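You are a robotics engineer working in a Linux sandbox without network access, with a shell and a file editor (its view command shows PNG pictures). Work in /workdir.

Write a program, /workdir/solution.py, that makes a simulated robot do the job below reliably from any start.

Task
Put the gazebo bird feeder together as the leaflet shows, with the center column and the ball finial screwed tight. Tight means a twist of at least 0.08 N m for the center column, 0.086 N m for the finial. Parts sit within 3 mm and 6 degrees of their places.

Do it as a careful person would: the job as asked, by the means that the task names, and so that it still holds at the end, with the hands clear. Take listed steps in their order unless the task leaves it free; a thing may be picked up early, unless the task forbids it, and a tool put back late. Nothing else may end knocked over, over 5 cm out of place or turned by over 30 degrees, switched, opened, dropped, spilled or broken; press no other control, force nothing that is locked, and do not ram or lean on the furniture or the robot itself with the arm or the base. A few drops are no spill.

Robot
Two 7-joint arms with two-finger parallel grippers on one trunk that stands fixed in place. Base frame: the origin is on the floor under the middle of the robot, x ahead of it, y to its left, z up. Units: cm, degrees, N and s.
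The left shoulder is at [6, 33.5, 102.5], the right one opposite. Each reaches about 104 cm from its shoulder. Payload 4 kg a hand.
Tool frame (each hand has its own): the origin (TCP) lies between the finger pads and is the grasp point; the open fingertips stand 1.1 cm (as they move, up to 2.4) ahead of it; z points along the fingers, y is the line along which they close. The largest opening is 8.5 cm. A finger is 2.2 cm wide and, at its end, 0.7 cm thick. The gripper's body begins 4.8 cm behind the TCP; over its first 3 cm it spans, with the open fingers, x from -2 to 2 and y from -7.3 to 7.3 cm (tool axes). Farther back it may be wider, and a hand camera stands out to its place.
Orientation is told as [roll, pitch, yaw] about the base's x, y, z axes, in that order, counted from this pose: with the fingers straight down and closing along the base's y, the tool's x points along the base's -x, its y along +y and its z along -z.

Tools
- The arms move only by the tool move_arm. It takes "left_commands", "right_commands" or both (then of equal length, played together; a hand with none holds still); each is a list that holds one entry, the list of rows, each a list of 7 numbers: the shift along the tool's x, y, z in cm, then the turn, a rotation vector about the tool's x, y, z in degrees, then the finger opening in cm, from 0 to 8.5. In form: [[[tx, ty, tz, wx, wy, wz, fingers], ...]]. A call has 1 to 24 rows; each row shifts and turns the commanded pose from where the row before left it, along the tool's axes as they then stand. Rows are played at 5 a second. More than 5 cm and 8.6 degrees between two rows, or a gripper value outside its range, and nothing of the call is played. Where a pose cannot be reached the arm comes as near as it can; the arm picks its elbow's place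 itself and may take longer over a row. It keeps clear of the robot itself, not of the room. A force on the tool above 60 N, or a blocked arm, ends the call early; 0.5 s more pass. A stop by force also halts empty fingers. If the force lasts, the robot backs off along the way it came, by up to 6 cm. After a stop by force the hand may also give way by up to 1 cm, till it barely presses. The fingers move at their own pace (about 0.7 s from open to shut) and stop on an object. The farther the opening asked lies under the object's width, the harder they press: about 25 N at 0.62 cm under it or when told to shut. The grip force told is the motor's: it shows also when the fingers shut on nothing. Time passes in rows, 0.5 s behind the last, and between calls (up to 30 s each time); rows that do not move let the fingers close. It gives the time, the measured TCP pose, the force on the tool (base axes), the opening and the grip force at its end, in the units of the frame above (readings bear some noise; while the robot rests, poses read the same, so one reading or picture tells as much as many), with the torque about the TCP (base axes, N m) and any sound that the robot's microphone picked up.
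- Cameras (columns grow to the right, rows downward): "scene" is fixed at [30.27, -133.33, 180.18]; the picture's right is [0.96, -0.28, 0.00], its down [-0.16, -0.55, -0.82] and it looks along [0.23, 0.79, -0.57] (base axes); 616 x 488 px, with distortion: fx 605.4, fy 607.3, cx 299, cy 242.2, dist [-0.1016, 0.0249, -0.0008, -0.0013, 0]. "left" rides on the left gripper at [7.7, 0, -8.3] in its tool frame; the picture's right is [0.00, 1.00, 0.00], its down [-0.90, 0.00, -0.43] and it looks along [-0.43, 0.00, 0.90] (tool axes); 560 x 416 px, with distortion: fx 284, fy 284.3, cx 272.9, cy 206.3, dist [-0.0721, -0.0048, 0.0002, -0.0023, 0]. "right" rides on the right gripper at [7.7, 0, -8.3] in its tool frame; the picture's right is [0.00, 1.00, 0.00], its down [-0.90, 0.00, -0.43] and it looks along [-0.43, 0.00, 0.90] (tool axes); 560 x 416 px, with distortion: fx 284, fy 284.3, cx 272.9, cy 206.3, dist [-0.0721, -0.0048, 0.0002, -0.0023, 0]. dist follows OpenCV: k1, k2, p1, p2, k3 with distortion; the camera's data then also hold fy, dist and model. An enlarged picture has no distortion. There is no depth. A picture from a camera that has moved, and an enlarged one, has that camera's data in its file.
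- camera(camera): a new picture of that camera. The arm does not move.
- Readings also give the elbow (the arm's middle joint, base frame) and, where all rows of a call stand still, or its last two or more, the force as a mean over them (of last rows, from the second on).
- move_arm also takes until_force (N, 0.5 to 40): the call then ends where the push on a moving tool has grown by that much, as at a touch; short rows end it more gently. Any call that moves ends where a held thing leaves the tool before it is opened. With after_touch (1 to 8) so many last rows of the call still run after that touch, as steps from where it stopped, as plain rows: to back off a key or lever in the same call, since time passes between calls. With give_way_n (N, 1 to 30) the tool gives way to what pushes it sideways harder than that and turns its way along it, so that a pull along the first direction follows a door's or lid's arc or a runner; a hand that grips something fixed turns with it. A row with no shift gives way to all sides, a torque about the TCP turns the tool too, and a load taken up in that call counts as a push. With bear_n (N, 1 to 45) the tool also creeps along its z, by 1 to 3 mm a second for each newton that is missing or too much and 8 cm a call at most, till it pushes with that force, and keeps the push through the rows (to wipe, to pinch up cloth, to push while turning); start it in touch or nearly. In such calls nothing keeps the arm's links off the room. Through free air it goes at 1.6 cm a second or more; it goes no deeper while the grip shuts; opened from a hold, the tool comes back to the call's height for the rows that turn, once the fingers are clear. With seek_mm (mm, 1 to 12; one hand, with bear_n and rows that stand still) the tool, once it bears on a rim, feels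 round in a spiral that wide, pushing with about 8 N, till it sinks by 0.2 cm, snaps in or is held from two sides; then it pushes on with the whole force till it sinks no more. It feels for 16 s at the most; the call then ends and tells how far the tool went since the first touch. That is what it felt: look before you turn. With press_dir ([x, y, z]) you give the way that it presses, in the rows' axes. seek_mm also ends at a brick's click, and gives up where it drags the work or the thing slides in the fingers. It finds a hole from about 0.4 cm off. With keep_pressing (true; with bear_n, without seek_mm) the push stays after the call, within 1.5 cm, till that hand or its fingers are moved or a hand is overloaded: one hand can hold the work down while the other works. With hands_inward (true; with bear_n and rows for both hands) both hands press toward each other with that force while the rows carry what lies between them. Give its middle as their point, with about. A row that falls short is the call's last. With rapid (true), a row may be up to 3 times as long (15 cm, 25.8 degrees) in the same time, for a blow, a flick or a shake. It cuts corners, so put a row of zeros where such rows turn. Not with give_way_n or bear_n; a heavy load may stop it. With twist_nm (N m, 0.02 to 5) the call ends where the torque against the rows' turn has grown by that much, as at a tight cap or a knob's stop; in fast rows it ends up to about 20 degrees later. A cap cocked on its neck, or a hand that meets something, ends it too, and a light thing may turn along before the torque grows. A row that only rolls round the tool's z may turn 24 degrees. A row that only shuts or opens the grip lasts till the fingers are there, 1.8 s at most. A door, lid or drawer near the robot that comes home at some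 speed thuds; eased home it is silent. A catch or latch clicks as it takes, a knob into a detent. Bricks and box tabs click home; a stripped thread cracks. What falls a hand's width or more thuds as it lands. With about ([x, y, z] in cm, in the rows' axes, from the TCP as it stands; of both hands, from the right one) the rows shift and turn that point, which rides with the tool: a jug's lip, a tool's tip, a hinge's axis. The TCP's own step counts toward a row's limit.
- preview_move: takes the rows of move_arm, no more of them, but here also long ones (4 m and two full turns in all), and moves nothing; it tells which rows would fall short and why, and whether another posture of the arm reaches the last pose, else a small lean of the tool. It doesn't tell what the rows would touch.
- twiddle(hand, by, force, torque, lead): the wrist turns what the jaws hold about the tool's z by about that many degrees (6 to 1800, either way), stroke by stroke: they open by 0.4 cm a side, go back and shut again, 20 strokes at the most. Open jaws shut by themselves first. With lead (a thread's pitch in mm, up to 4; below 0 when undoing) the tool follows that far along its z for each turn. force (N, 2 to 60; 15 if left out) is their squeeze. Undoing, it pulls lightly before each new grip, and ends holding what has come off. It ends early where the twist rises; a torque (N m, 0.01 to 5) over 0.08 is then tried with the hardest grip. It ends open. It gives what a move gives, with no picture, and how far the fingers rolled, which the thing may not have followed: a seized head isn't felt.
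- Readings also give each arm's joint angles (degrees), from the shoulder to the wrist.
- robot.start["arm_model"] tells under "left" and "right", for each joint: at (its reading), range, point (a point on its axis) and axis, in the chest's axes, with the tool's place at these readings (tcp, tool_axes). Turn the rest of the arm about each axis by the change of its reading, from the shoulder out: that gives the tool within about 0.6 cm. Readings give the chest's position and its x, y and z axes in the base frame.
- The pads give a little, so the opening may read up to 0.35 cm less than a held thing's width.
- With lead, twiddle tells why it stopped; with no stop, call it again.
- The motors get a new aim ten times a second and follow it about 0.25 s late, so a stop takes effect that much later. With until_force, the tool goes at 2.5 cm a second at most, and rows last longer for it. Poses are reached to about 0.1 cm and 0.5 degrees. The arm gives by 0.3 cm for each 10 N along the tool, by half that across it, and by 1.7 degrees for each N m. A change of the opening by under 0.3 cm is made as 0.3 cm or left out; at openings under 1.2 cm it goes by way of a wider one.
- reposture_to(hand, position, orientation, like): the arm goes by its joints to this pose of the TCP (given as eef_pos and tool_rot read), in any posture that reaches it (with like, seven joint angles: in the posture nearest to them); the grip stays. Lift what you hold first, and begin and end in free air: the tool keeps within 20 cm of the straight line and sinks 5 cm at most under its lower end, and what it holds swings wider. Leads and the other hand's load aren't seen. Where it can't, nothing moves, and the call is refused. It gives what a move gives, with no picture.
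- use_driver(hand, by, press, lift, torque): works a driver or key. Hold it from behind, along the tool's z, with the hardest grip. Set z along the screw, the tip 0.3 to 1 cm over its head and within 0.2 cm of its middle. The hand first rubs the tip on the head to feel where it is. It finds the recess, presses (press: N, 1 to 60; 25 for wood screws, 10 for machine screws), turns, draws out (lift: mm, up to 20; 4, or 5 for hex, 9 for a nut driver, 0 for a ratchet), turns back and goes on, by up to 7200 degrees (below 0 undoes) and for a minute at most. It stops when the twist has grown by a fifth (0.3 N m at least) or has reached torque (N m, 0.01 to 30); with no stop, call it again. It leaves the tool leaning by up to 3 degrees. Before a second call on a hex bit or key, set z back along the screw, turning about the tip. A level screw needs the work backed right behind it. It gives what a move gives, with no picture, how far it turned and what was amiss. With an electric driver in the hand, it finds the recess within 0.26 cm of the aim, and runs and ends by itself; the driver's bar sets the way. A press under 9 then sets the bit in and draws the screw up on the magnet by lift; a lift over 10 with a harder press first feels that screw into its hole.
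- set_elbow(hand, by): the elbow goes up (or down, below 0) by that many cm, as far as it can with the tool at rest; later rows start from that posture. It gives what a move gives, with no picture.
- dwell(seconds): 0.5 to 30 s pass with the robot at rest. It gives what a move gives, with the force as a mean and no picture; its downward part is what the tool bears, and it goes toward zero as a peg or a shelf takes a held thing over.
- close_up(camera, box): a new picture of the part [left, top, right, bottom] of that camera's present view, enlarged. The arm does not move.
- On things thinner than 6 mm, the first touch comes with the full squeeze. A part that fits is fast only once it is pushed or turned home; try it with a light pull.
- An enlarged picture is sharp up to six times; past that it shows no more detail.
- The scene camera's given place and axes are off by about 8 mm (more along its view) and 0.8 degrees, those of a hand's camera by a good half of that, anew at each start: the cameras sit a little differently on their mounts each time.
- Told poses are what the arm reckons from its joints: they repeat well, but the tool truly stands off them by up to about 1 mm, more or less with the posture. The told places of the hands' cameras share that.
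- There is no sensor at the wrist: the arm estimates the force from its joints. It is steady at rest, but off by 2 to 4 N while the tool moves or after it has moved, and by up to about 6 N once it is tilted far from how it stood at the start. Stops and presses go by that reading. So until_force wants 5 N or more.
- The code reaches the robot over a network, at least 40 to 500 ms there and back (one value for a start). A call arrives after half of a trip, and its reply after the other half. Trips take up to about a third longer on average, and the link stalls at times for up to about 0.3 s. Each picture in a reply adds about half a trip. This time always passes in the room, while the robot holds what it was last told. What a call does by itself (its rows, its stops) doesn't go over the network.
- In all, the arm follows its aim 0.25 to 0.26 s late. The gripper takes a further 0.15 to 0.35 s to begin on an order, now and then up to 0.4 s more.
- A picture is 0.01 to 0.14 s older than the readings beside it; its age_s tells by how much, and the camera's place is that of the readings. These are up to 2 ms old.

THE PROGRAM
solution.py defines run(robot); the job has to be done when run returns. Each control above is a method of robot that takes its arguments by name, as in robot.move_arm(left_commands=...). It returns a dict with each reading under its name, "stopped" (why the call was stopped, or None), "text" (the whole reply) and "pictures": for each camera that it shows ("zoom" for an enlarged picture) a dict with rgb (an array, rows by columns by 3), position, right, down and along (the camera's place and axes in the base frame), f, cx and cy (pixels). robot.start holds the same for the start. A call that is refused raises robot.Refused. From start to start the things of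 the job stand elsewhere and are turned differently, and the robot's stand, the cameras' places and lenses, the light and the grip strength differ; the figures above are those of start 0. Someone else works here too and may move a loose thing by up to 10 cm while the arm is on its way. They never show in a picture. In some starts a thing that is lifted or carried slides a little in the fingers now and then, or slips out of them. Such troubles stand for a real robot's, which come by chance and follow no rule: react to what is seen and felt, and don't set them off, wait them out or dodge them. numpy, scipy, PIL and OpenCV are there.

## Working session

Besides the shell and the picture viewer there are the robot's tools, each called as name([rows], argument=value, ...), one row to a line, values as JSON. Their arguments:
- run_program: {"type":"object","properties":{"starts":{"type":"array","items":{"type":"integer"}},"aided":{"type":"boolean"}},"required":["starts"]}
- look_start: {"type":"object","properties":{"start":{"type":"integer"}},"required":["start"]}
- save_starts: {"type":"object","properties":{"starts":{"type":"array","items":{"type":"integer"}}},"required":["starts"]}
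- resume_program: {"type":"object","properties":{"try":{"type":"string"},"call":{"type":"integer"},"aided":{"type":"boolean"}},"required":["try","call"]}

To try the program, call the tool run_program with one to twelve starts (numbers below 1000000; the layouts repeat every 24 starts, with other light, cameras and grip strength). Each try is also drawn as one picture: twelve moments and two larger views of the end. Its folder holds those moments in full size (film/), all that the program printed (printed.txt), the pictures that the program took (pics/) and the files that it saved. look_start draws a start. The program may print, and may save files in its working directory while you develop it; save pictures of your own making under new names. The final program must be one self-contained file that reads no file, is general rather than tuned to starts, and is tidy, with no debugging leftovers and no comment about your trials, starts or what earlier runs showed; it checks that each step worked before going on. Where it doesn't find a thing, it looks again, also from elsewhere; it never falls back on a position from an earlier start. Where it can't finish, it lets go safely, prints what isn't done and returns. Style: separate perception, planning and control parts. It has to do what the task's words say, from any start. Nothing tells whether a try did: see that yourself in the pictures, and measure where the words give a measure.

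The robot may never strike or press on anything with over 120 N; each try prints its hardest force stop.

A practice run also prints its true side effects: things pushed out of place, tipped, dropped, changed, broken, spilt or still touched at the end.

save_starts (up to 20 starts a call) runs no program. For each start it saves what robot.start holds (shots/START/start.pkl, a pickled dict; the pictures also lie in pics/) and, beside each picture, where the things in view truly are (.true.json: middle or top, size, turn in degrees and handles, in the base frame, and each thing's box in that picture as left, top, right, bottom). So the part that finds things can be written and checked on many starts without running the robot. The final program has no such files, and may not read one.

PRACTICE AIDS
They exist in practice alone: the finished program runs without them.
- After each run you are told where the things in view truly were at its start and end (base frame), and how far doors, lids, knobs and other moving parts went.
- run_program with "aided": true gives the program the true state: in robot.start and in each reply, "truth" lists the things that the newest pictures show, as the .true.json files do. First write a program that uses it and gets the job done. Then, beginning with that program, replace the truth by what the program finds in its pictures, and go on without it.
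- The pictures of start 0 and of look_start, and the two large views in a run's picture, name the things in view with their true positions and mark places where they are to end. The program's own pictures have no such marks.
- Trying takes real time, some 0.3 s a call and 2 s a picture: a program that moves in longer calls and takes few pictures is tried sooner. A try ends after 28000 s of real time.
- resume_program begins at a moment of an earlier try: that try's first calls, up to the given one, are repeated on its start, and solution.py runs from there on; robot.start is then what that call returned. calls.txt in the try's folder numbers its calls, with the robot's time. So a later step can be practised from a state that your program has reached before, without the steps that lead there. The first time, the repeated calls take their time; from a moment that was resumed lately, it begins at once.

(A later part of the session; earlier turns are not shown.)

```bash
cd /workdir && ls && wc -l src/*.py && ls runs | tail -30
```

```text
__pycache__
dev
kin0.py
lib0.py
m1.png
m2.png
m3.png
mk.sh
mont.py
pics
pk.py
runs
shots
solution.py
src
start0
tests
tr.py
   250 src/00_head.py
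   183 src/10_kit.py
   439 src/20_perception.py
   610 src/30_planning.py
   232 src/40_control.py
   451 src/50_job.py
  2165 total
049_start23
050_start20
050_start22
050_start23
051_start20
052_start20
053_start164
053_start166
053_start168
053_start169
053_start170
053_start171
053_start172
053_start173
054_start174
054_start175
054_start176
054_start177
054_start178
054_start179
054_start180
054_start181
055_start182
055_start183
055_start184
055_start185
055_start186
055_start187
055_start189
055_start191
```

```bash
cd /workdir && cat src/30_planning.py
```

```text
# ======================================================================================================
# Planning: which arm takes a part how, where the base should stand, and by which way a hand travels
# ======================================================================================================

SIDES = {"left": 1, "right": -1}
UPPER_ARM, FOREARM, WRIST_TO_TCP = 42.08, 31.43, 30.95
CAMERA_ON_TOOL = Frame((7.7, 0, -8.3), np.array([(0, 1, 0), (-0.903, 0, -0.43), (-0.43, 0, 0.903)]).T)
STAND_OFF = Frame(UP * -7.0)
LIFT = 3.5
TRAVEL_CLEARANCE = 2.0
ARM_THICKNESS = 13.0


@dataclass
class Grasp:
    """The tool's placement on a part, the part's width there, and the opening to come and go with."""
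    tool: Frame
    width: float
    opening: float
    cost: float


def pinches(point, azimuth, tilts, width, play, below=9.0, beyond=9.0, stance=Frame(), risk=0.0):
    """Grasps about a point of a part in that stance, with the fingertips at most that far below and beyond it."""
    grasps = []
    for tilt, flip in itertools.product(tilts, (0, 180)):
        cos, sin, _ = np.maximum(abs(heading(tilt)), 1e-6)
        overlap = min(1.85, (below - 1.1 * sin) / cos, (beyond - 1.1 * cos) / sin)
        tool = tool_frame(point, azimuth, tilt) * Frame.upright(UP * (overlap - fingertip(width)), flip)
        grasps.append(Grasp(stance.inverse() * tool, width, round(width + play, 1), risk + tilt / 100 + flip / 600))
    return grasps


def crosswise(heights, azimuth, width, play, beyond, stance=Frame()):
    """Grasps across a part on its side, at these distances from its foot."""
    return [grasp for z in heights
            for grasp in pinches(UP * z, azimuth, range(60, 121, 15), width, play, beyond=beyond, stance=stance)]


ANY_TILT, REACHING_TILTS = range(0, 76, 15), (15, 30, 37, 45, 52, 60)
GRASPS = {
    BASE: [grasp for way in (0, 180)
           for grasp in pinches((0, 5.45, 2.0), way, (0, *REACHING_TILTS), 5.6, 1.2, below=0.6)],
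    COLUMN: pinches((0, 0, 17.4), 0, ANY_TILT, 1.6, 1.6),
    TUBE: pinches((0, 0, 8.0), 0, (45, 55, 65, 75, 90), 5.6, 2.0),
    RAILING: pinches((-1.25, 0, 4.6), 0, (33, 40, 47), 0.9, 0.7, below=1.5),
    POST: pinches((0, 0, 8.6), 0, ANY_TILT, 1.6, 1.4),
    RING: [grasp for way, x in ((0, 0), (0, -1.1), (180, 0), (180, 1.1))
           for grasp in pinches((x, 6.235, 0.9), way, REACHING_TILTS, 2.77, 1.1, below=0.7)],
    ROOF: pinches((0, 0, 8.7), 0, (0, *REACHING_TILTS), 3.81, 1.6, below=1.15),
    FINIAL: pinches((0, 0, 3.1), 0, ANY_TILT, 3.2, 1.6, below=1.9),
}
RESCUE_GRASPS = {
    COLUMN: crosswise((3, 6, 9, 12, 15, 17.4), 0, 1.6, 1.2, 0.6),
    TUBE: crosswise((2, 4.8, 7.6), 0, 5.6, 1.4, 1.5)
    + pinches((0, 0, 4.8), 0, range(45, 136, 15), 5.6, 1.2, beyond=0.7, risk=2),
    RAILING: crosswise((1.1, 2.7, 4.3), 90, 4.6, 0.9, 0.3)
    + crosswise((1.1, 2.3, 3.5), 90, 5.4, 0.9, 0.3, RAILING_ON_END)
    + pinches((0, 0, 4.6), 0, (0, 20), 0.9, 1.0, below=1.0)
    + [grasp for stance, top in ((RAILING_ON_END, 3.8), (Frame(UP * 5.4, FINGERS_DOWN), 4.6)) for way in (0, 180)
       for grasp in pinches(UP * top - 1.2 * heading(way), way, (0, 25, 50, 75), 0.9, 1.0, 1.2, 1.2, stance)],
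    POST: crosswise((1, 3.5, 6, 8.4), 0, 1.6, 1.1, 0.6) + pinches((0, 0, 1), 0, (135, 160, 180), 1.6, 1.2),
    FINIAL: pinches((0, 0, 3.1), 0, range(30, 136, 15), 3.2, 1.4, beyond=1.35)
    + pinches((0, 0, 3.1), 0, (75, 90, 105), 3.2, 1.4, beyond=0.8, risk=2)
    + pinches((0, 0, 0.3), 0, (145, 155), 3.6, 1.4, beyond=1.45, risk=3)
    + pinches((0, -2.35, 1.8), 0, (0, 7.5), 4.7, 1.2, below=0.75, stance=lying(1.8), risk=2),
}


@dataclass
class Step:
    """A part's seat in the base's frame.

    The part comes straight down from entry and first meets its mate at engage. If it has a thread, it comes to
    rest that much too high, about so many turns take it down, and it is tight at that twist, in N m.
    """
    kind: Kind
    seat: Frame
    entry: float
    engage: float
    thread: float = 0.0
    turns: float = 0.0
    twist: float = 0.0


STEPS = [Step(COLUMN, Frame(UP * FLOOR), 3.5, 1.2, thread=0.5, turns=3.5, twist=0.08),
         Step(TUBE, Frame(UP * FLOOR), 22.5, 1.4),
         *(Step(RAILING, seat, 6.5, 1.4) for seat in RAILING_SEATS),
         *(Step(POST, seat, 7.2, 1.4) for seat in POST_SEATS),
         Step(RING, Frame(UP * (FLOOR + 9.6)), 13.1, 1.2),
         Step(ROOF, Frame(UP * (FLOOR + 10.2)), 12.5, 0.9),
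         Step(FINIAL, Frame(UP * (FLOOR + 19.5)), 3.4, 1.3, thread=0.6, turns=6.5, twist=0.086)]


def shoulder(side):
    return np.array([6.0, 33.0 * SIDES[side], 102.5])


def corner_angle(a, b, opposite):
    """The angle between the sides a and b of a triangle."""
    return arccos((a ** 2 + b ** 2 - opposite ** 2) / (2 * a * b))


def posture(side, tools):
    """The joint angles that reach the tool placements with the elbow up, and how far the wrist is from the shoulder."""
    wrist = tools.p - WRIST_TO_TCP * tools.z - shoulder(side)
    stretch, swing = length(wrist), bearing(wrist)
    rise = arccos(wrist[..., 2] / stretch) - corner_angle(UPPER_ARM, stretch, FOREARM)
    bend = 180 - corner_angle(UPPER_ARM, FOREARM, stretch)
    pitch, hinge = heading(rise + bend), heading(swing + 90)
    forearm = heading(swing) * pitch[..., 1:2] + UP * pitch[..., :1]
    hand = np.stack([np.cross(hinge, forearm), hinge, forearm], -2) @ tools.R
    sign = SIDES[side]
    return np.stack([-sign * swing, rise, 0 * rise, bend, sign * bearing(hand[..., 2]), arccos(hand[..., 2, 2]),
                     -sign * bearing(hand[..., 2, :])], -1), stretch


def reached_by(side, joints):
    """The tool placement at these joint angles."""
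    frame = Frame(shoulder(side))
    twists, bends = SIDES[side] * joints[::2] * (-1, 1, 1, 1), joints[1::2]
    for twist, bend, link in zip(twists, bends, (UPPER_ARM, FOREARM, WRIST_TO_TCP)):
        frame = frame * spin(twist) * Frame(R=turn(Y_AXIS * bend)) * Frame(UP * link)
    return frame * spin(twists[3] + 180)


def limbs(side, tools, elbows=None):
    """Points along the arm's middle line, and its camera. Unless told otherwise, the elbow is up."""
    if elbows is None:
        joints = posture(side, tools)[0]
        swing, lean = heading(-SIDES[side] * joints[..., 0]), heading(joints[..., 1])
        elbows = shoulder(side) + UPPER_ARM * (swing * lean[..., 1:2] + UP * lean[..., :1])
    chain = [shoulder(side), elbows, tools.p - WRIST_TO_TCP * tools.z, tools.p, (tools * CAMERA_ON_TOOL).p]
    return np.concatenate([np.linspace(a, b, 7, axis=-2) for a, b in zip(chain, chain[1:])], -2)


def arm_gap(side, tools, other_limbs):
    """For each tool placement, the room between this arm and the other."""
    return length(limbs(side, tools)[..., None, :] - other_limbs).min((-1, -2)) - ARM_THICKNESS


def penalty(value, easy, limit):
    """Nothing up to easy, then growing to 3 at the limit, and infinite past it."""
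    share = np.maximum((value - easy) / (limit - easy), 0)
    return np.where(share > 1, np.inf, 3 * share ** 2)


def strain(side, tools):
    """How awkward the tool placements are for that arm: near full stretch, a straight wrist or a joint's end."""
    joints, stretch = posture(side, tools)
    twist, bend, roll = np.moveaxis(abs(joints[..., 4:]), -1, 0)
    return (penalty(stretch, 62, 71.8) + penalty(stretch, 40, 30) + penalty(twist, 80, 145)
            + penalty(bend, 45, 18) + penalty(bend, 100, 114) + penalty(roll, 110, 162))


def skins(things):
    return np.vstack([thing.skin for thing in things] + [np.zeros((0, 3))])


def near(points, centre, radius):
    return points[length(points - centre) < radius]


def clearance(shape, frames, points, enough=3.0):
    """For each placement of the shape, its distance from the nearest of the points."""
    low, high = shape.corners.min(0) - enough, shape.corners.max(0) + enough
    gaps = np.full(len(frames), enough)
    for i, frame in enumerate(frames):
        local = frame.into(points)
        local = local[((local > low) & (local < high)).all(1)]
        if len(local):
            gaps[i] = min(enough, shape.distance(local).min())
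    return gaps


def toppled(part):
    return part.frame.z[2] < 0.95


class Holds:
    """The grasps that suit these parts of one kind, and their tool placements for each turn that leaves it alike."""

    def __init__(self, *parts):
        kind = parts[0].kind
        self.grasps = GRASPS[kind] + (RESCUE_GRASPS.get(kind, []) if any(map(toppled, parts)) else [])
        turns = spin(np.arange(0, 360, kind.period or 15))
        self.tools = turns[None] * Frame.join([grasp.tool for grasp in self.grasps])[:, None]


def reach_cost(side, tools, rise):
    """How awkward it is to come to each tool placement and rise from it, with the other hand parked."""
    wrist_across = -SIDES[side] * (tools.p - WRIST_TO_TCP * tools.z)[..., 1]
    return (np.maximum.reduce([strain(side, t) for t in (tools, tools * STAND_OFF, tools.shifted(UP * rise))])
            + penalty(wrist_across, 14, 28))


def crowding(grasp, tools, rise, points):
    """How near the hand comes to the points as it closes in on each placement and rises from it."""
    open_hand, shut_hand = hand_kind(grasp.opening).shape, hand_kind(round(grasp.width, 1)).shape
    gaps = np.where(headroom(shut_hand, tools) > 0.1, 3.0, 0.0)
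    stations = [(open_hand, tools * Frame(STAND_OFF.p * share)) for share in (0, 0.3, 0.6, 1)]
    stations += [(shut_hand, tools.shifted(UP * height)) for height in np.arange(rise, 0, -3)]
    for shape, frames in stations:
        clear = gaps > 0.15
        gaps[clear] = np.minimum(gaps[clear], clearance(shape, frames[clear], points, 1.5))
    return penalty(gaps, 1.5, 0.15)


def hold_costs(holds, frame, rise, points):
    """What it costs to take or leave a part that is placed so: by arm, grasp and turn."""
    tools = frame * holds.tools
    costs = np.array([reach_cost(side, tools, rise) for side in SIDES]) + penalty(abs(tools.R[..., 2, 1]), 0.1, 0.9)
    for g, grasp in enumerate(holds.grasps):
        reached = np.isfinite(costs[:, g]).any(0)
        if reached.any():
            costs[:, g, reached] += crowding(grasp, tools[g][reached], rise, points) + grasp.cost / 2
    return costs


def pick_costs(part, things, rise=LIFT, holds=None):
    frame = grounded(part.kind.shape, part.frame)
    return hold_costs(holds or Holds(part), frame, rise, skins(t for t in things if t is not part))


def at_hand(part, things):
    return np.isfinite(pick_costs(part, things)).any()


@dataclass
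class Transfer:
    side: str
    part: Thing
    grasp: Grasp
    pick: Frame
    place: Frame
    goal: Frame
    cost: float


def plan_transfer(parts, goals, rise, things):
    """The best way to bring one of the parts to the first goal that leaves handy parts for the other goals, or None."""
    holds, points, plans = Holds(*parts), skins(t for t in things if [t] != parts), []
    picking = [(part, part.frame * holds.tools, pick_costs(part, things, holds=holds)) for part in parts]
    for goal in goals:
        places, place_costs = goal * holds.tools, hold_costs(holds, goal, rise, points)
        for part, picks, costs in picking:
            turning = arccos((np.einsum("gaij,gbij->gab", picks.R, places.R) - 1) / 2)
            costs = costs[..., None] + place_costs[:, :, None] + turning / 200
            s, g, a, b = best = np.unravel_index(costs.argmin(), costs.shape)
            plans.append(Transfer(list(SIDES)[s], part, holds.grasps[g], picks[g, a], places[g, b], goal, costs[best]))
    costs = np.reshape([plan.cost for plan in plans], (len(goals), -1))
    plan = plans[linear_sum_assignment(np.minimum(costs, [[100]] + [[15]] * len(goals[1:])) ** 2)[1][0]]
    return plan if np.isfinite(plan.cost) else None


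def plan_step(steps, site, things, parts):
    """The transfer for the first of the steps, with the base at that site, or None."""
    goals = [site * step.seat for step in steps if step.kind is steps[0].kind]
    return plan_transfer(parts, goals, steps[0].entry, things)


def plan_place(side, tool, part, grasp, goal, rise, things):
    """The tool placement that sets a part, as it now sits in the hand, on the goal, or None."""
    relative, period = (goal.inverse() * part.frame).R, part.kind.period
    yaw = bearing(np.array([relative[0, 0] + relative[1, 1], relative[1, 0] - relative[0, 1]]))
    turns = wrap(np.arange(0, 360, period or 15))
    tools = goal * spin(turns + (round(yaw / period) * period if period else yaw)) * (part.frame.inverse() * tool)
    points = skins(t for t in things if t is not part)
    poised = length((tools.p[0] - tool.p)[:2]) < 4 and posture(side, tools[0])[1] < 72.3
    if poised and clearance(hand_kind(grasp.opening).shape, tools[:1], points)[0] > -0.15:
        return tools[0]
    costs = reach_cost(side, tools, rise) + crowding(grasp, tools, rise, points) + abs(turns) / 200
    return tools[costs.argmin()] if np.isfinite(costs.min()) else None


def free_places(part, things):
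    """For one roomy spot on the table after another, the ways in which the part could rest there."""
    points = skins(t for t in things if t is not part)
    spots = WORK_AREA[abs(WORK_AREA[:, 1]) < abs(points[:, 1]).max()]
    far = np.min([length((spots - shoulder(side))[:, :2]) for side in SIDES], 0)
    room = length((spots[:, None] - points[::4])[..., :2]).min(1)
    inside = spots[:, 0] - points[:, 0].min() - 2
    options = []
    for rest in part.kind.rests:
        ways = spin(rest_yaws(part.kind, rest, 45)) * centred(part.kind, rest)
        size = max(length(ways[0].out(part.kind.shape.skin)[:, :2]).max(), 3)
        merits = np.minimum(room, size + 8) - 0.03 * length(spots - part.frame.p) - 0.5 * np.maximum(far - 66, 0)
        options.append((ways, np.where(inside > size, merits, -np.inf)))
    for _ in range(7):
        frames = Frame.join([ways.shifted(spots[merits.argmax()]) for ways, merits in options])
        yield frames[clearance(part.kind.shape, frames, points) > 2]
        for _, merits in options:
            merits[length(spots - spots[merits.argmax()]) < 9] = -np.inf


def unsteadiness(kind, frame):
    return 0 if (frame.z[2] > 0.9) == (kind not in (COLUMN, RAILING, POST)) else 3


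def plan_aside(part, goal, rise, things, later, stages=2):
    """A transfer of the part to a free spot from which it can go to the goal among the later things, or None.

    Where one stopover does not do, this is the transfer to the first of two.
    """
    plans, onward = [], []
    for frames in free_places(part, things + later) if at_hand(part, things) else ():
        for second in filter(None, (plan_transfer([Thing(part.kind, frame)], [goal], rise, later) for frame in frames)):
            onward.append(second)
            first = plan_transfer([part], [second.part.frame], LIFT, things)
            if first:
                first.cost += second.cost + unsteadiness(part.kind, first.goal)
                plans.append(first)
        if any(plan.cost < 5 + 4 * toppled(part) for plan in plans):
< truncated lines 314-340 >
...ed in."""
    return min(pick_costs(part, things).min(), pick_costs(part, []).min() + 12)


def plan_rake(part, things):
    """How shut fingers can slide or roll a part that no hand can take to where it is handier, or None."""
    others, shape, plans = [t for t in things if t is not part], part.kind.shape, []
    points = skins(others)
    room = min(clearance(shape, part.frame[None], points)[0] - 0.2, 0.3)
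    for way in bearing(part.frame.z) + np.arange(0, 360, 90):
        goals = part.frame.shifted(along(heading(way), np.arange(2.5, 21, 2)))
        goals = goals[np.minimum.accumulate((clearance(shape, goals, points) > room) & (inland(shape, goals) > 6))]
        costs = [taking_cost(Thing(part.kind, goal), others) + 0.2 * i for i, goal in enumerate(goals)]
        for hook, side in itertools.product(hooks(part, way), SIDES) if np.isfinite(costs).any() else ():
            goal = goals[int(np.argmin(costs))]
            tools = hook.tool.shifted(along(goal.p - part.frame.p, np.linspace(0, 1, 5)))
            cost = min(costs) + hook.cost + reach_cost(side, tools, 0).max()
            if np.isfinite(cost):
                cost += crowding(hook, tools, 0, points).max() + crowding(hook, tools[:1], 0, part.skin)[0]
                plans.append(Transfer(side, part, hook, tools[0], tools[-1], goal, cost))
    return min((plan for plan in plans if np.isfinite(plan.cost)), key=lambda plan: plan.cost, default=None)


def best_stroke(costs):
    """Of costs by turn, 15 degrees apart: the cost, first turn and sweep of the best run of turns to screw through.

    A quarter turn is best: what crept along the pads in one stroke is brought back to the middle by the next grip.
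    """
    worst, runs = costs, []
    for count in range(1, 7):
        worst = np.maximum(worst, np.roll(costs, count, -1))
        runs.append(worst + 30 / count - 5)
    runs = np.stack(runs, -1).reshape(costs.shape[:-1] + (-1,))
    first, count = np.divmod(runs.argmin(-1), 6)
    return runs.min(-1), first, 15.0 * (count + 1)


def plan_strokes(part, things):
    """The arm, grasp, first tool placement and clockwise sweep to screw the upright part down with, or None."""
    holds, points = Holds(part), skins(t for t in things if t is not part)
    costs, first, sweep = best_stroke(hold_costs(holds, Frame(part.frame.p), 0, points))
    s, g = best = np.unravel_index(costs.argmin(), costs.shape)
    if np.isfinite(costs[best]):
        return list(SIDES)[s], holds.grasps[g], holds.tools[g, first[best]], sweep[best]
    return None


def site_costs(sites, base, steps, things):
    """For each place of the base, how awkward the steps would be there."""
    total, built, waiting = np.zeros(len(sites)), list(base.family), [t for t in things if t not in base.family]
    for step in steps:
        holds, points = Holds(Thing(step.kind, step.seat)), skins(built)
        tools = step.seat * holds.tools
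        snug = np.array([crowding(grasp, base.frame * t, step.entry, points) for grasp, t in zip(holds.grasps, tools)])
        fixed = np.array([snug, snug])
        if step.kind is not FINIAL:
            part = next(t for t in waiting if t.kind is step.kind)
            waiting.remove(part)
            fixed += 0 if toppled(part) else pick_costs(part, waiting).min(2, keepdims=True)
        best = np.full(len(sites), 12.0)
        for side, costs in zip(SIDES, fixed):
            fair = costs < fixed.min() + 4
            if fair.any():
                reaching = reach_cost(side, sites[:, None] * tools[fair], step.entry)
                best = np.minimum(best, (reaching + costs[fair]).min(1))
        total += best ** 2
        if step.turns:
            strokes = [best_stroke(reach_cost(side, sites[:, None, None] * tools, 0))[0].min(1) for side in SIDES]
            total += 3 * np.minimum(np.min(strokes, 0), 12) ** 2
        if step.kind is RAILING:
            tall = skins(waiting)
            tall = tall[tall[:, 2] > TABLE + 8]
            total += np.minimum(penalty(length((sites.p[:, None] - tall)[..., :2]).min(1), 17, 13), 12)
        built.append(Thing(step.kind, base.frame * step.seat))
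    return total


def plan_site(base, steps, things):
    """How to shift the base to where the steps are easiest and it hems no part in, or None if it stands well enough."""
    others = [t for t in things if t not in base.family]
    points = skins(others)
    shifts = np.mgrid[-24:7:2, -24:25:2, 0:1].reshape(3, -1).T
    spots = base.frame.p + shifts
    spots = spots[(spots[:, 0] > points[:, 0].min() + 11) & (length((spots[:, None] - points)[..., :2]).min(1) > 10)]
    turns = np.arange(-85, 86, 10) if base.riders else np.arange(-25, 26, 10)
    sites = Frame.join([base.frame, Frame.upright(spots[:, None], base.frame.yaw + turns)])
    sites = sites[np.r_[True, clearance(BASE.shape, sites[1:], points) > 1.8]]
    costs = site_costs(sites, base, steps, things) + np.r_[0, 12 + 0.5 * length(sites.p[1:] - base.frame.p)]
    handle = base.riders[0] if base.riders else base
    holds, seat = Holds(handle), base.frame.inverse() * handle.frame
    grip_costs = pick_costs(handle, others + base.family, 0)
    elbow_room = min(1.2, clearance(BASE.shape, sites[:1], points)[0] - 0.1)
    fallen = [t for t in others if toppled(t) and t.kind is not FINIAL]
    singles = [t for t in others if (t.kind in (TUBE, FINIAL) or t in fallen) and at_hand(t, others)]
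    parts = [t for t in others if t.kind is steps[0].kind and t not in fallen and at_hand(t, others)]
    open_sites = (i for i in np.argsort(costs)
                  if clearance(BASE.shape, between(base.frame, sites[i], 12), points).min() > elbow_room)
    for i in itertools.islice(open_sites, 120):
        later = others + [Thing(t.kind, sites[i] * base.frame.inverse() * t.frame) for t in base.family]
        if not all(at_hand(t, later) for t in singles) or parts and not plan_step(steps[:1], sites[i], later, parts):
            continue
        if i == 0:
            break
        shift_costs = grip_costs + hold_costs(holds, sites[i] * seat, 0, points)
        s, g, a = best = np.unravel_index(shift_costs.argmin(), shift_costs.shape)
        if np.isfinite(shift_costs[best]):
            hold = seat * holds.tools[g, a]
            return Transfer(list(SIDES)[s], base, holds.grasps[g], base.frame * hold, sites[i] * hold, sites[i], 0)
    return None


def between(start, goal, shares):
    """Placements on the straight way: at these shares of it, or so many evenly spaced."""
    shares = np.arange(1, shares + 1) / shares if np.isscalar(shares) else shares
    return Frame(start.p + along(goal.p - start.p, shares), turn(along(turn_of(goal.R @ start.R.T), shares)) @ start.R)


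def effort(start, goal):
    """The length of a move, with 2 degrees counted as 1 cm."""
    return np.hypot(length(goal.p - start.p), arccos(((start.R * goal.R).sum((-1, -2)) - 1) / 2) / 2)


def waypoints(side, ends, count, ahead):
    """Tool placements drawn by chance: a little inward of the ends, over the way between them, and in easy postures."""
    end = ends[DICE.integers(2, size=count)]
    close = Frame(end.p + 6 * unit(shoulder(side) - end.p) + DICE.normal(0, 4, (count, 3)),
                  turn(DICE.normal(0, (8, 8, 25), (count, 3))) @ end.R)
    shifts = DICE.uniform((-14, -12, 0), (2, 12, 24), (2 * count, 3)) + X_AXIS * ahead
    over = between(*ends, DICE.uniform(0, 1, 2 * count)).shifted(shifts)
    azimuths = bearing(over.p[count:] - shoulder(side)) + DICE.uniform(-110, 110, count)
    easy = tool_frame(over.p[count:], azimuths, DICE.uniform(0, 50, count))
    return Frame.join([close, over[:count], easy])


def cheapest_path(nodes, toll):
    """The corners of the cheapest way from the first node to the second. Legs are asked for their toll only at need."""
    costs, checked = effort(nodes[:, None], nodes[None]) + 6, set()
    for _ in range(600):
        distances, previous = dijkstra(costs, indices=1, return_predecessors=True)
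        if np.isinf(distances[0]):
            break
        path = [0]
        while path[-1] != 1:
            path.append(previous[path[-1]])
        leg = next((leg for leg in zip(path, path[1:]) if leg not in checked), None)
        if leg is None:
            return nodes[path[1:]]
        checked.add(leg)
        costs[leg] = costs[leg[::-1]] = costs[leg] + toll(nodes[leg[0]], nodes[leg[1]])
    return None


def inland(shape, frames):
    return frames.out(shape.corners)[..., 0].mean(-1) - TABLE_FRONT


def peril(shape, frames):
    """How bad a fall from each of these placements would be: the worse, the higher and nearer to the table's edge."""
    height, inside = np.maximum([headroom(shape, frames), inland(shape, frames)], 0)
    return 8 * np.exp(-inside / (2 + 0.8 * height)) + height / 6


class Trip:
    """A hand's way from the start to the goal, on which neither it nor its load, if it has one, touches anything.

    A strict way, which is tried first, has the full clearance and keeps the load over the table.
    """

    def __init__(self, side, start, goal, hand, load, things, other_limbs):
        self.side, self.points, self.other_limbs = side, skins(things), other_limbs
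        self.loads = [(load.kind.shape, start.inverse() * load.frame)] if load else []
        self.bodies = [(hand, Frame())] + self.loads
        self.ends, self.strict = Frame.join([start, goal]), True
        self.room_at_ends, self.strained_ends = self.room(self.ends), strain(side, self.ends) > 2

    def room(self, tools):
        gaps = [np.minimum(clearance(shape, tools * frame, self.points), headroom(shape, tools * frame))
                for shape, frame in self.bodies]
        return np.min(gaps + [arm_gap(self.side, tools, self.other_limbs)], 0)

    def in_bounds(self, tools):
        excused = (self.strained_ends & (effort(tools[:, None], self.ends) < 8)).any(1)
        allowed = np.isfinite(strain(self.side, tools)) | excused & (posture(self.side, tools)[1] < 73.2)
        for shape, frame in self.loads if self.strict else ():
            allowed &= inland(shape, tools * frame) > min(6, *inland(shape, self.ends * frame)) - 1.5
        return allowed

    def roomy(self, tools):
        widening = self.room_at_ends - 0.35 + 0.15 * np.maximum(effort(tools[:, None], self.ends) - 4, 0)
        return self.room(tools) > np.minimum(TRAVEL_CLEARANCE * (1 if self.strict else 0.5), widening.min(1))

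    def toll(self, start, goal):
        """What a straight leg strains the arm; infinite where it cannot be gone."""
        tools = between(start, goal, int(effort(start, goal) / 1.5) + 2)
        passable = self.in_bounds(tools).all() and self.roomy(tools).all()
        return np.minimum(strain(self.side, tools), 3).sum() if passable else np.inf

    def fare(self, start, goal):
        """The length of straight legs, weighted by the load's peril on them."""
        perils = [peril(shape, end * frame) for shape, frame in self.loads for end in (start, goal)]
        return effort(start, goal) * (1 + sum(perils) / 2)

    def safer(self, route):
        """The route with more corners, moved to where they keep the load low and well over the table."""
        corners = [self.ends[0]]
        for corner in route:
            corners.extend(between(corners[-1], corner, int(effort(corners[-1], corner) / 16) + 1))
        for i in list(range(1, len(corners) - 1)) * 4:
            before, corner, after = corners[i - 1:i + 2]
            trials = corner.shifted(DICE.normal(0, 4, (40, 3)))
            trials = Frame.join([corner, trials[self.in_bounds(trials) & (self.room(trials) > TRAVEL_CLEARANCE + 0.5)]])
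            fares = self.fare(before, trials) + self.fare(trials, after)
            prices = {j: fares[j] + self.toll(before, trials[j]) + self.toll(trials[j], after)
                      for j in np.unique([0, *np.argsort(fares)[:6:2]])}
            corners[i] = trials[min(prices, key=prices.get)]
        return corners[1:]

    def plan(self):
        """The corners of the way, or None."""
        nodes = Frame.join([self.ends * STAND_OFF] + [self.ends.shifted(UP * rise) for rise in (4, 8, 13, 19, 26)])
        for count, strict in ((12, True), (40, True), (70, True), (40, False), (70, False)):
            self.strict = strict
            nodes = Frame.join([nodes, waypoints(self.side, self.ends, count, 10 if self.loads and strict else 0)])
            route = cheapest_path(Frame.join([self.ends, nodes[self.in_bounds(nodes) & self.roomy(nodes)]]), self.toll)
            if route is not None:
                return self.safer(route) if self.loads else route
        return None


def watching(target, azimuth, pitch, distance):
    """Tool placement whose camera, slung under the hand, looks at the target from that side."""
    tool = tool_frame(target, azimuth, 25.45 - pitch)
    return tool * Frame(-CAMERA_ON_TOOL.p - distance * CAMERA_ON_TOOL.z)


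def parked(side):
    """Where an idle hand waits, out of the other's way and with the table in view."""
    return tool_frame((50, 38 * SIDES[side], 110), 115 * SIDES[side], -25)


def plan_tour(side, part, eyes, things, other_limbs):
    """Placements, higher than the part could stand, from which that hand sees it from other sides than those eyes."""
    target, hand = part.middle, hand_kind(8.5).shape
    azimuths, pitches, distances = np.mgrid[0:360:20, -45:61:15, 26:47:10].reshape(3, -1)
    tools = watching(target, azimuths, pitches, distances[:, None])
    ahead, tallest = tools.out(hand.corners)[..., 0].max(1), np.ptp(part.kind.shape.skin, axis=0).max()
    tools = tools[(strain(side, tools) < 1) & (arm_gap(side, tools, other_limbs) > 8) & (ahead > 40)
                  & (headroom(hand, tools) > tallest + 7)]
    tools = tools[clearance(hand, tools, skins(things), 6.0) > 5]
    sights, taken, tour = (tools * CAMERA_ON_TOOL).p - target, [UP] + [unit(eye - target) for eye in eyes], []
    for _ in range(min(len(tools), 3)):
        tour.append(np.argmax(arccos(unit(sights) @ np.transpose(taken)).min(1) / length(sights)))
        taken.append(unit(sights[tour[-1]]))
    return tools[tour]


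def plan_lookout(side, tool, part, things, other_limbs):
    """A placement, a straight and roomy way off, from which that hand sees clearly more of the part, or None."""
    points, skin = skins(things), part.skin

    def roomy(way):
        return (strain(side, way).max() < 2.5 and arm_gap(side, way, other_limbs).min() > 8
                and clearance(hand_kind(8.5).shape, way, points, 6.0).min() > 5)

    azimuths, pitches = np.mgrid[70:171:20, 45:76:15].reshape(2, -1)
    lookouts = watching(part.middle, SIDES[side] * azimuths, pitches, 45)
    tools = Frame.join([tool] + [lookout for lookout in lookouts if roomy(between(tool, lookout, 6))])
    seen = [in_sight(eye, skin, [t for t in things if t is not part]).mean() for eye in (tools * CAMERA_ON_TOOL).p]
    return tools[int(np.argmax(seen))] if seen[0] < 0.6 * max(seen) else None
```

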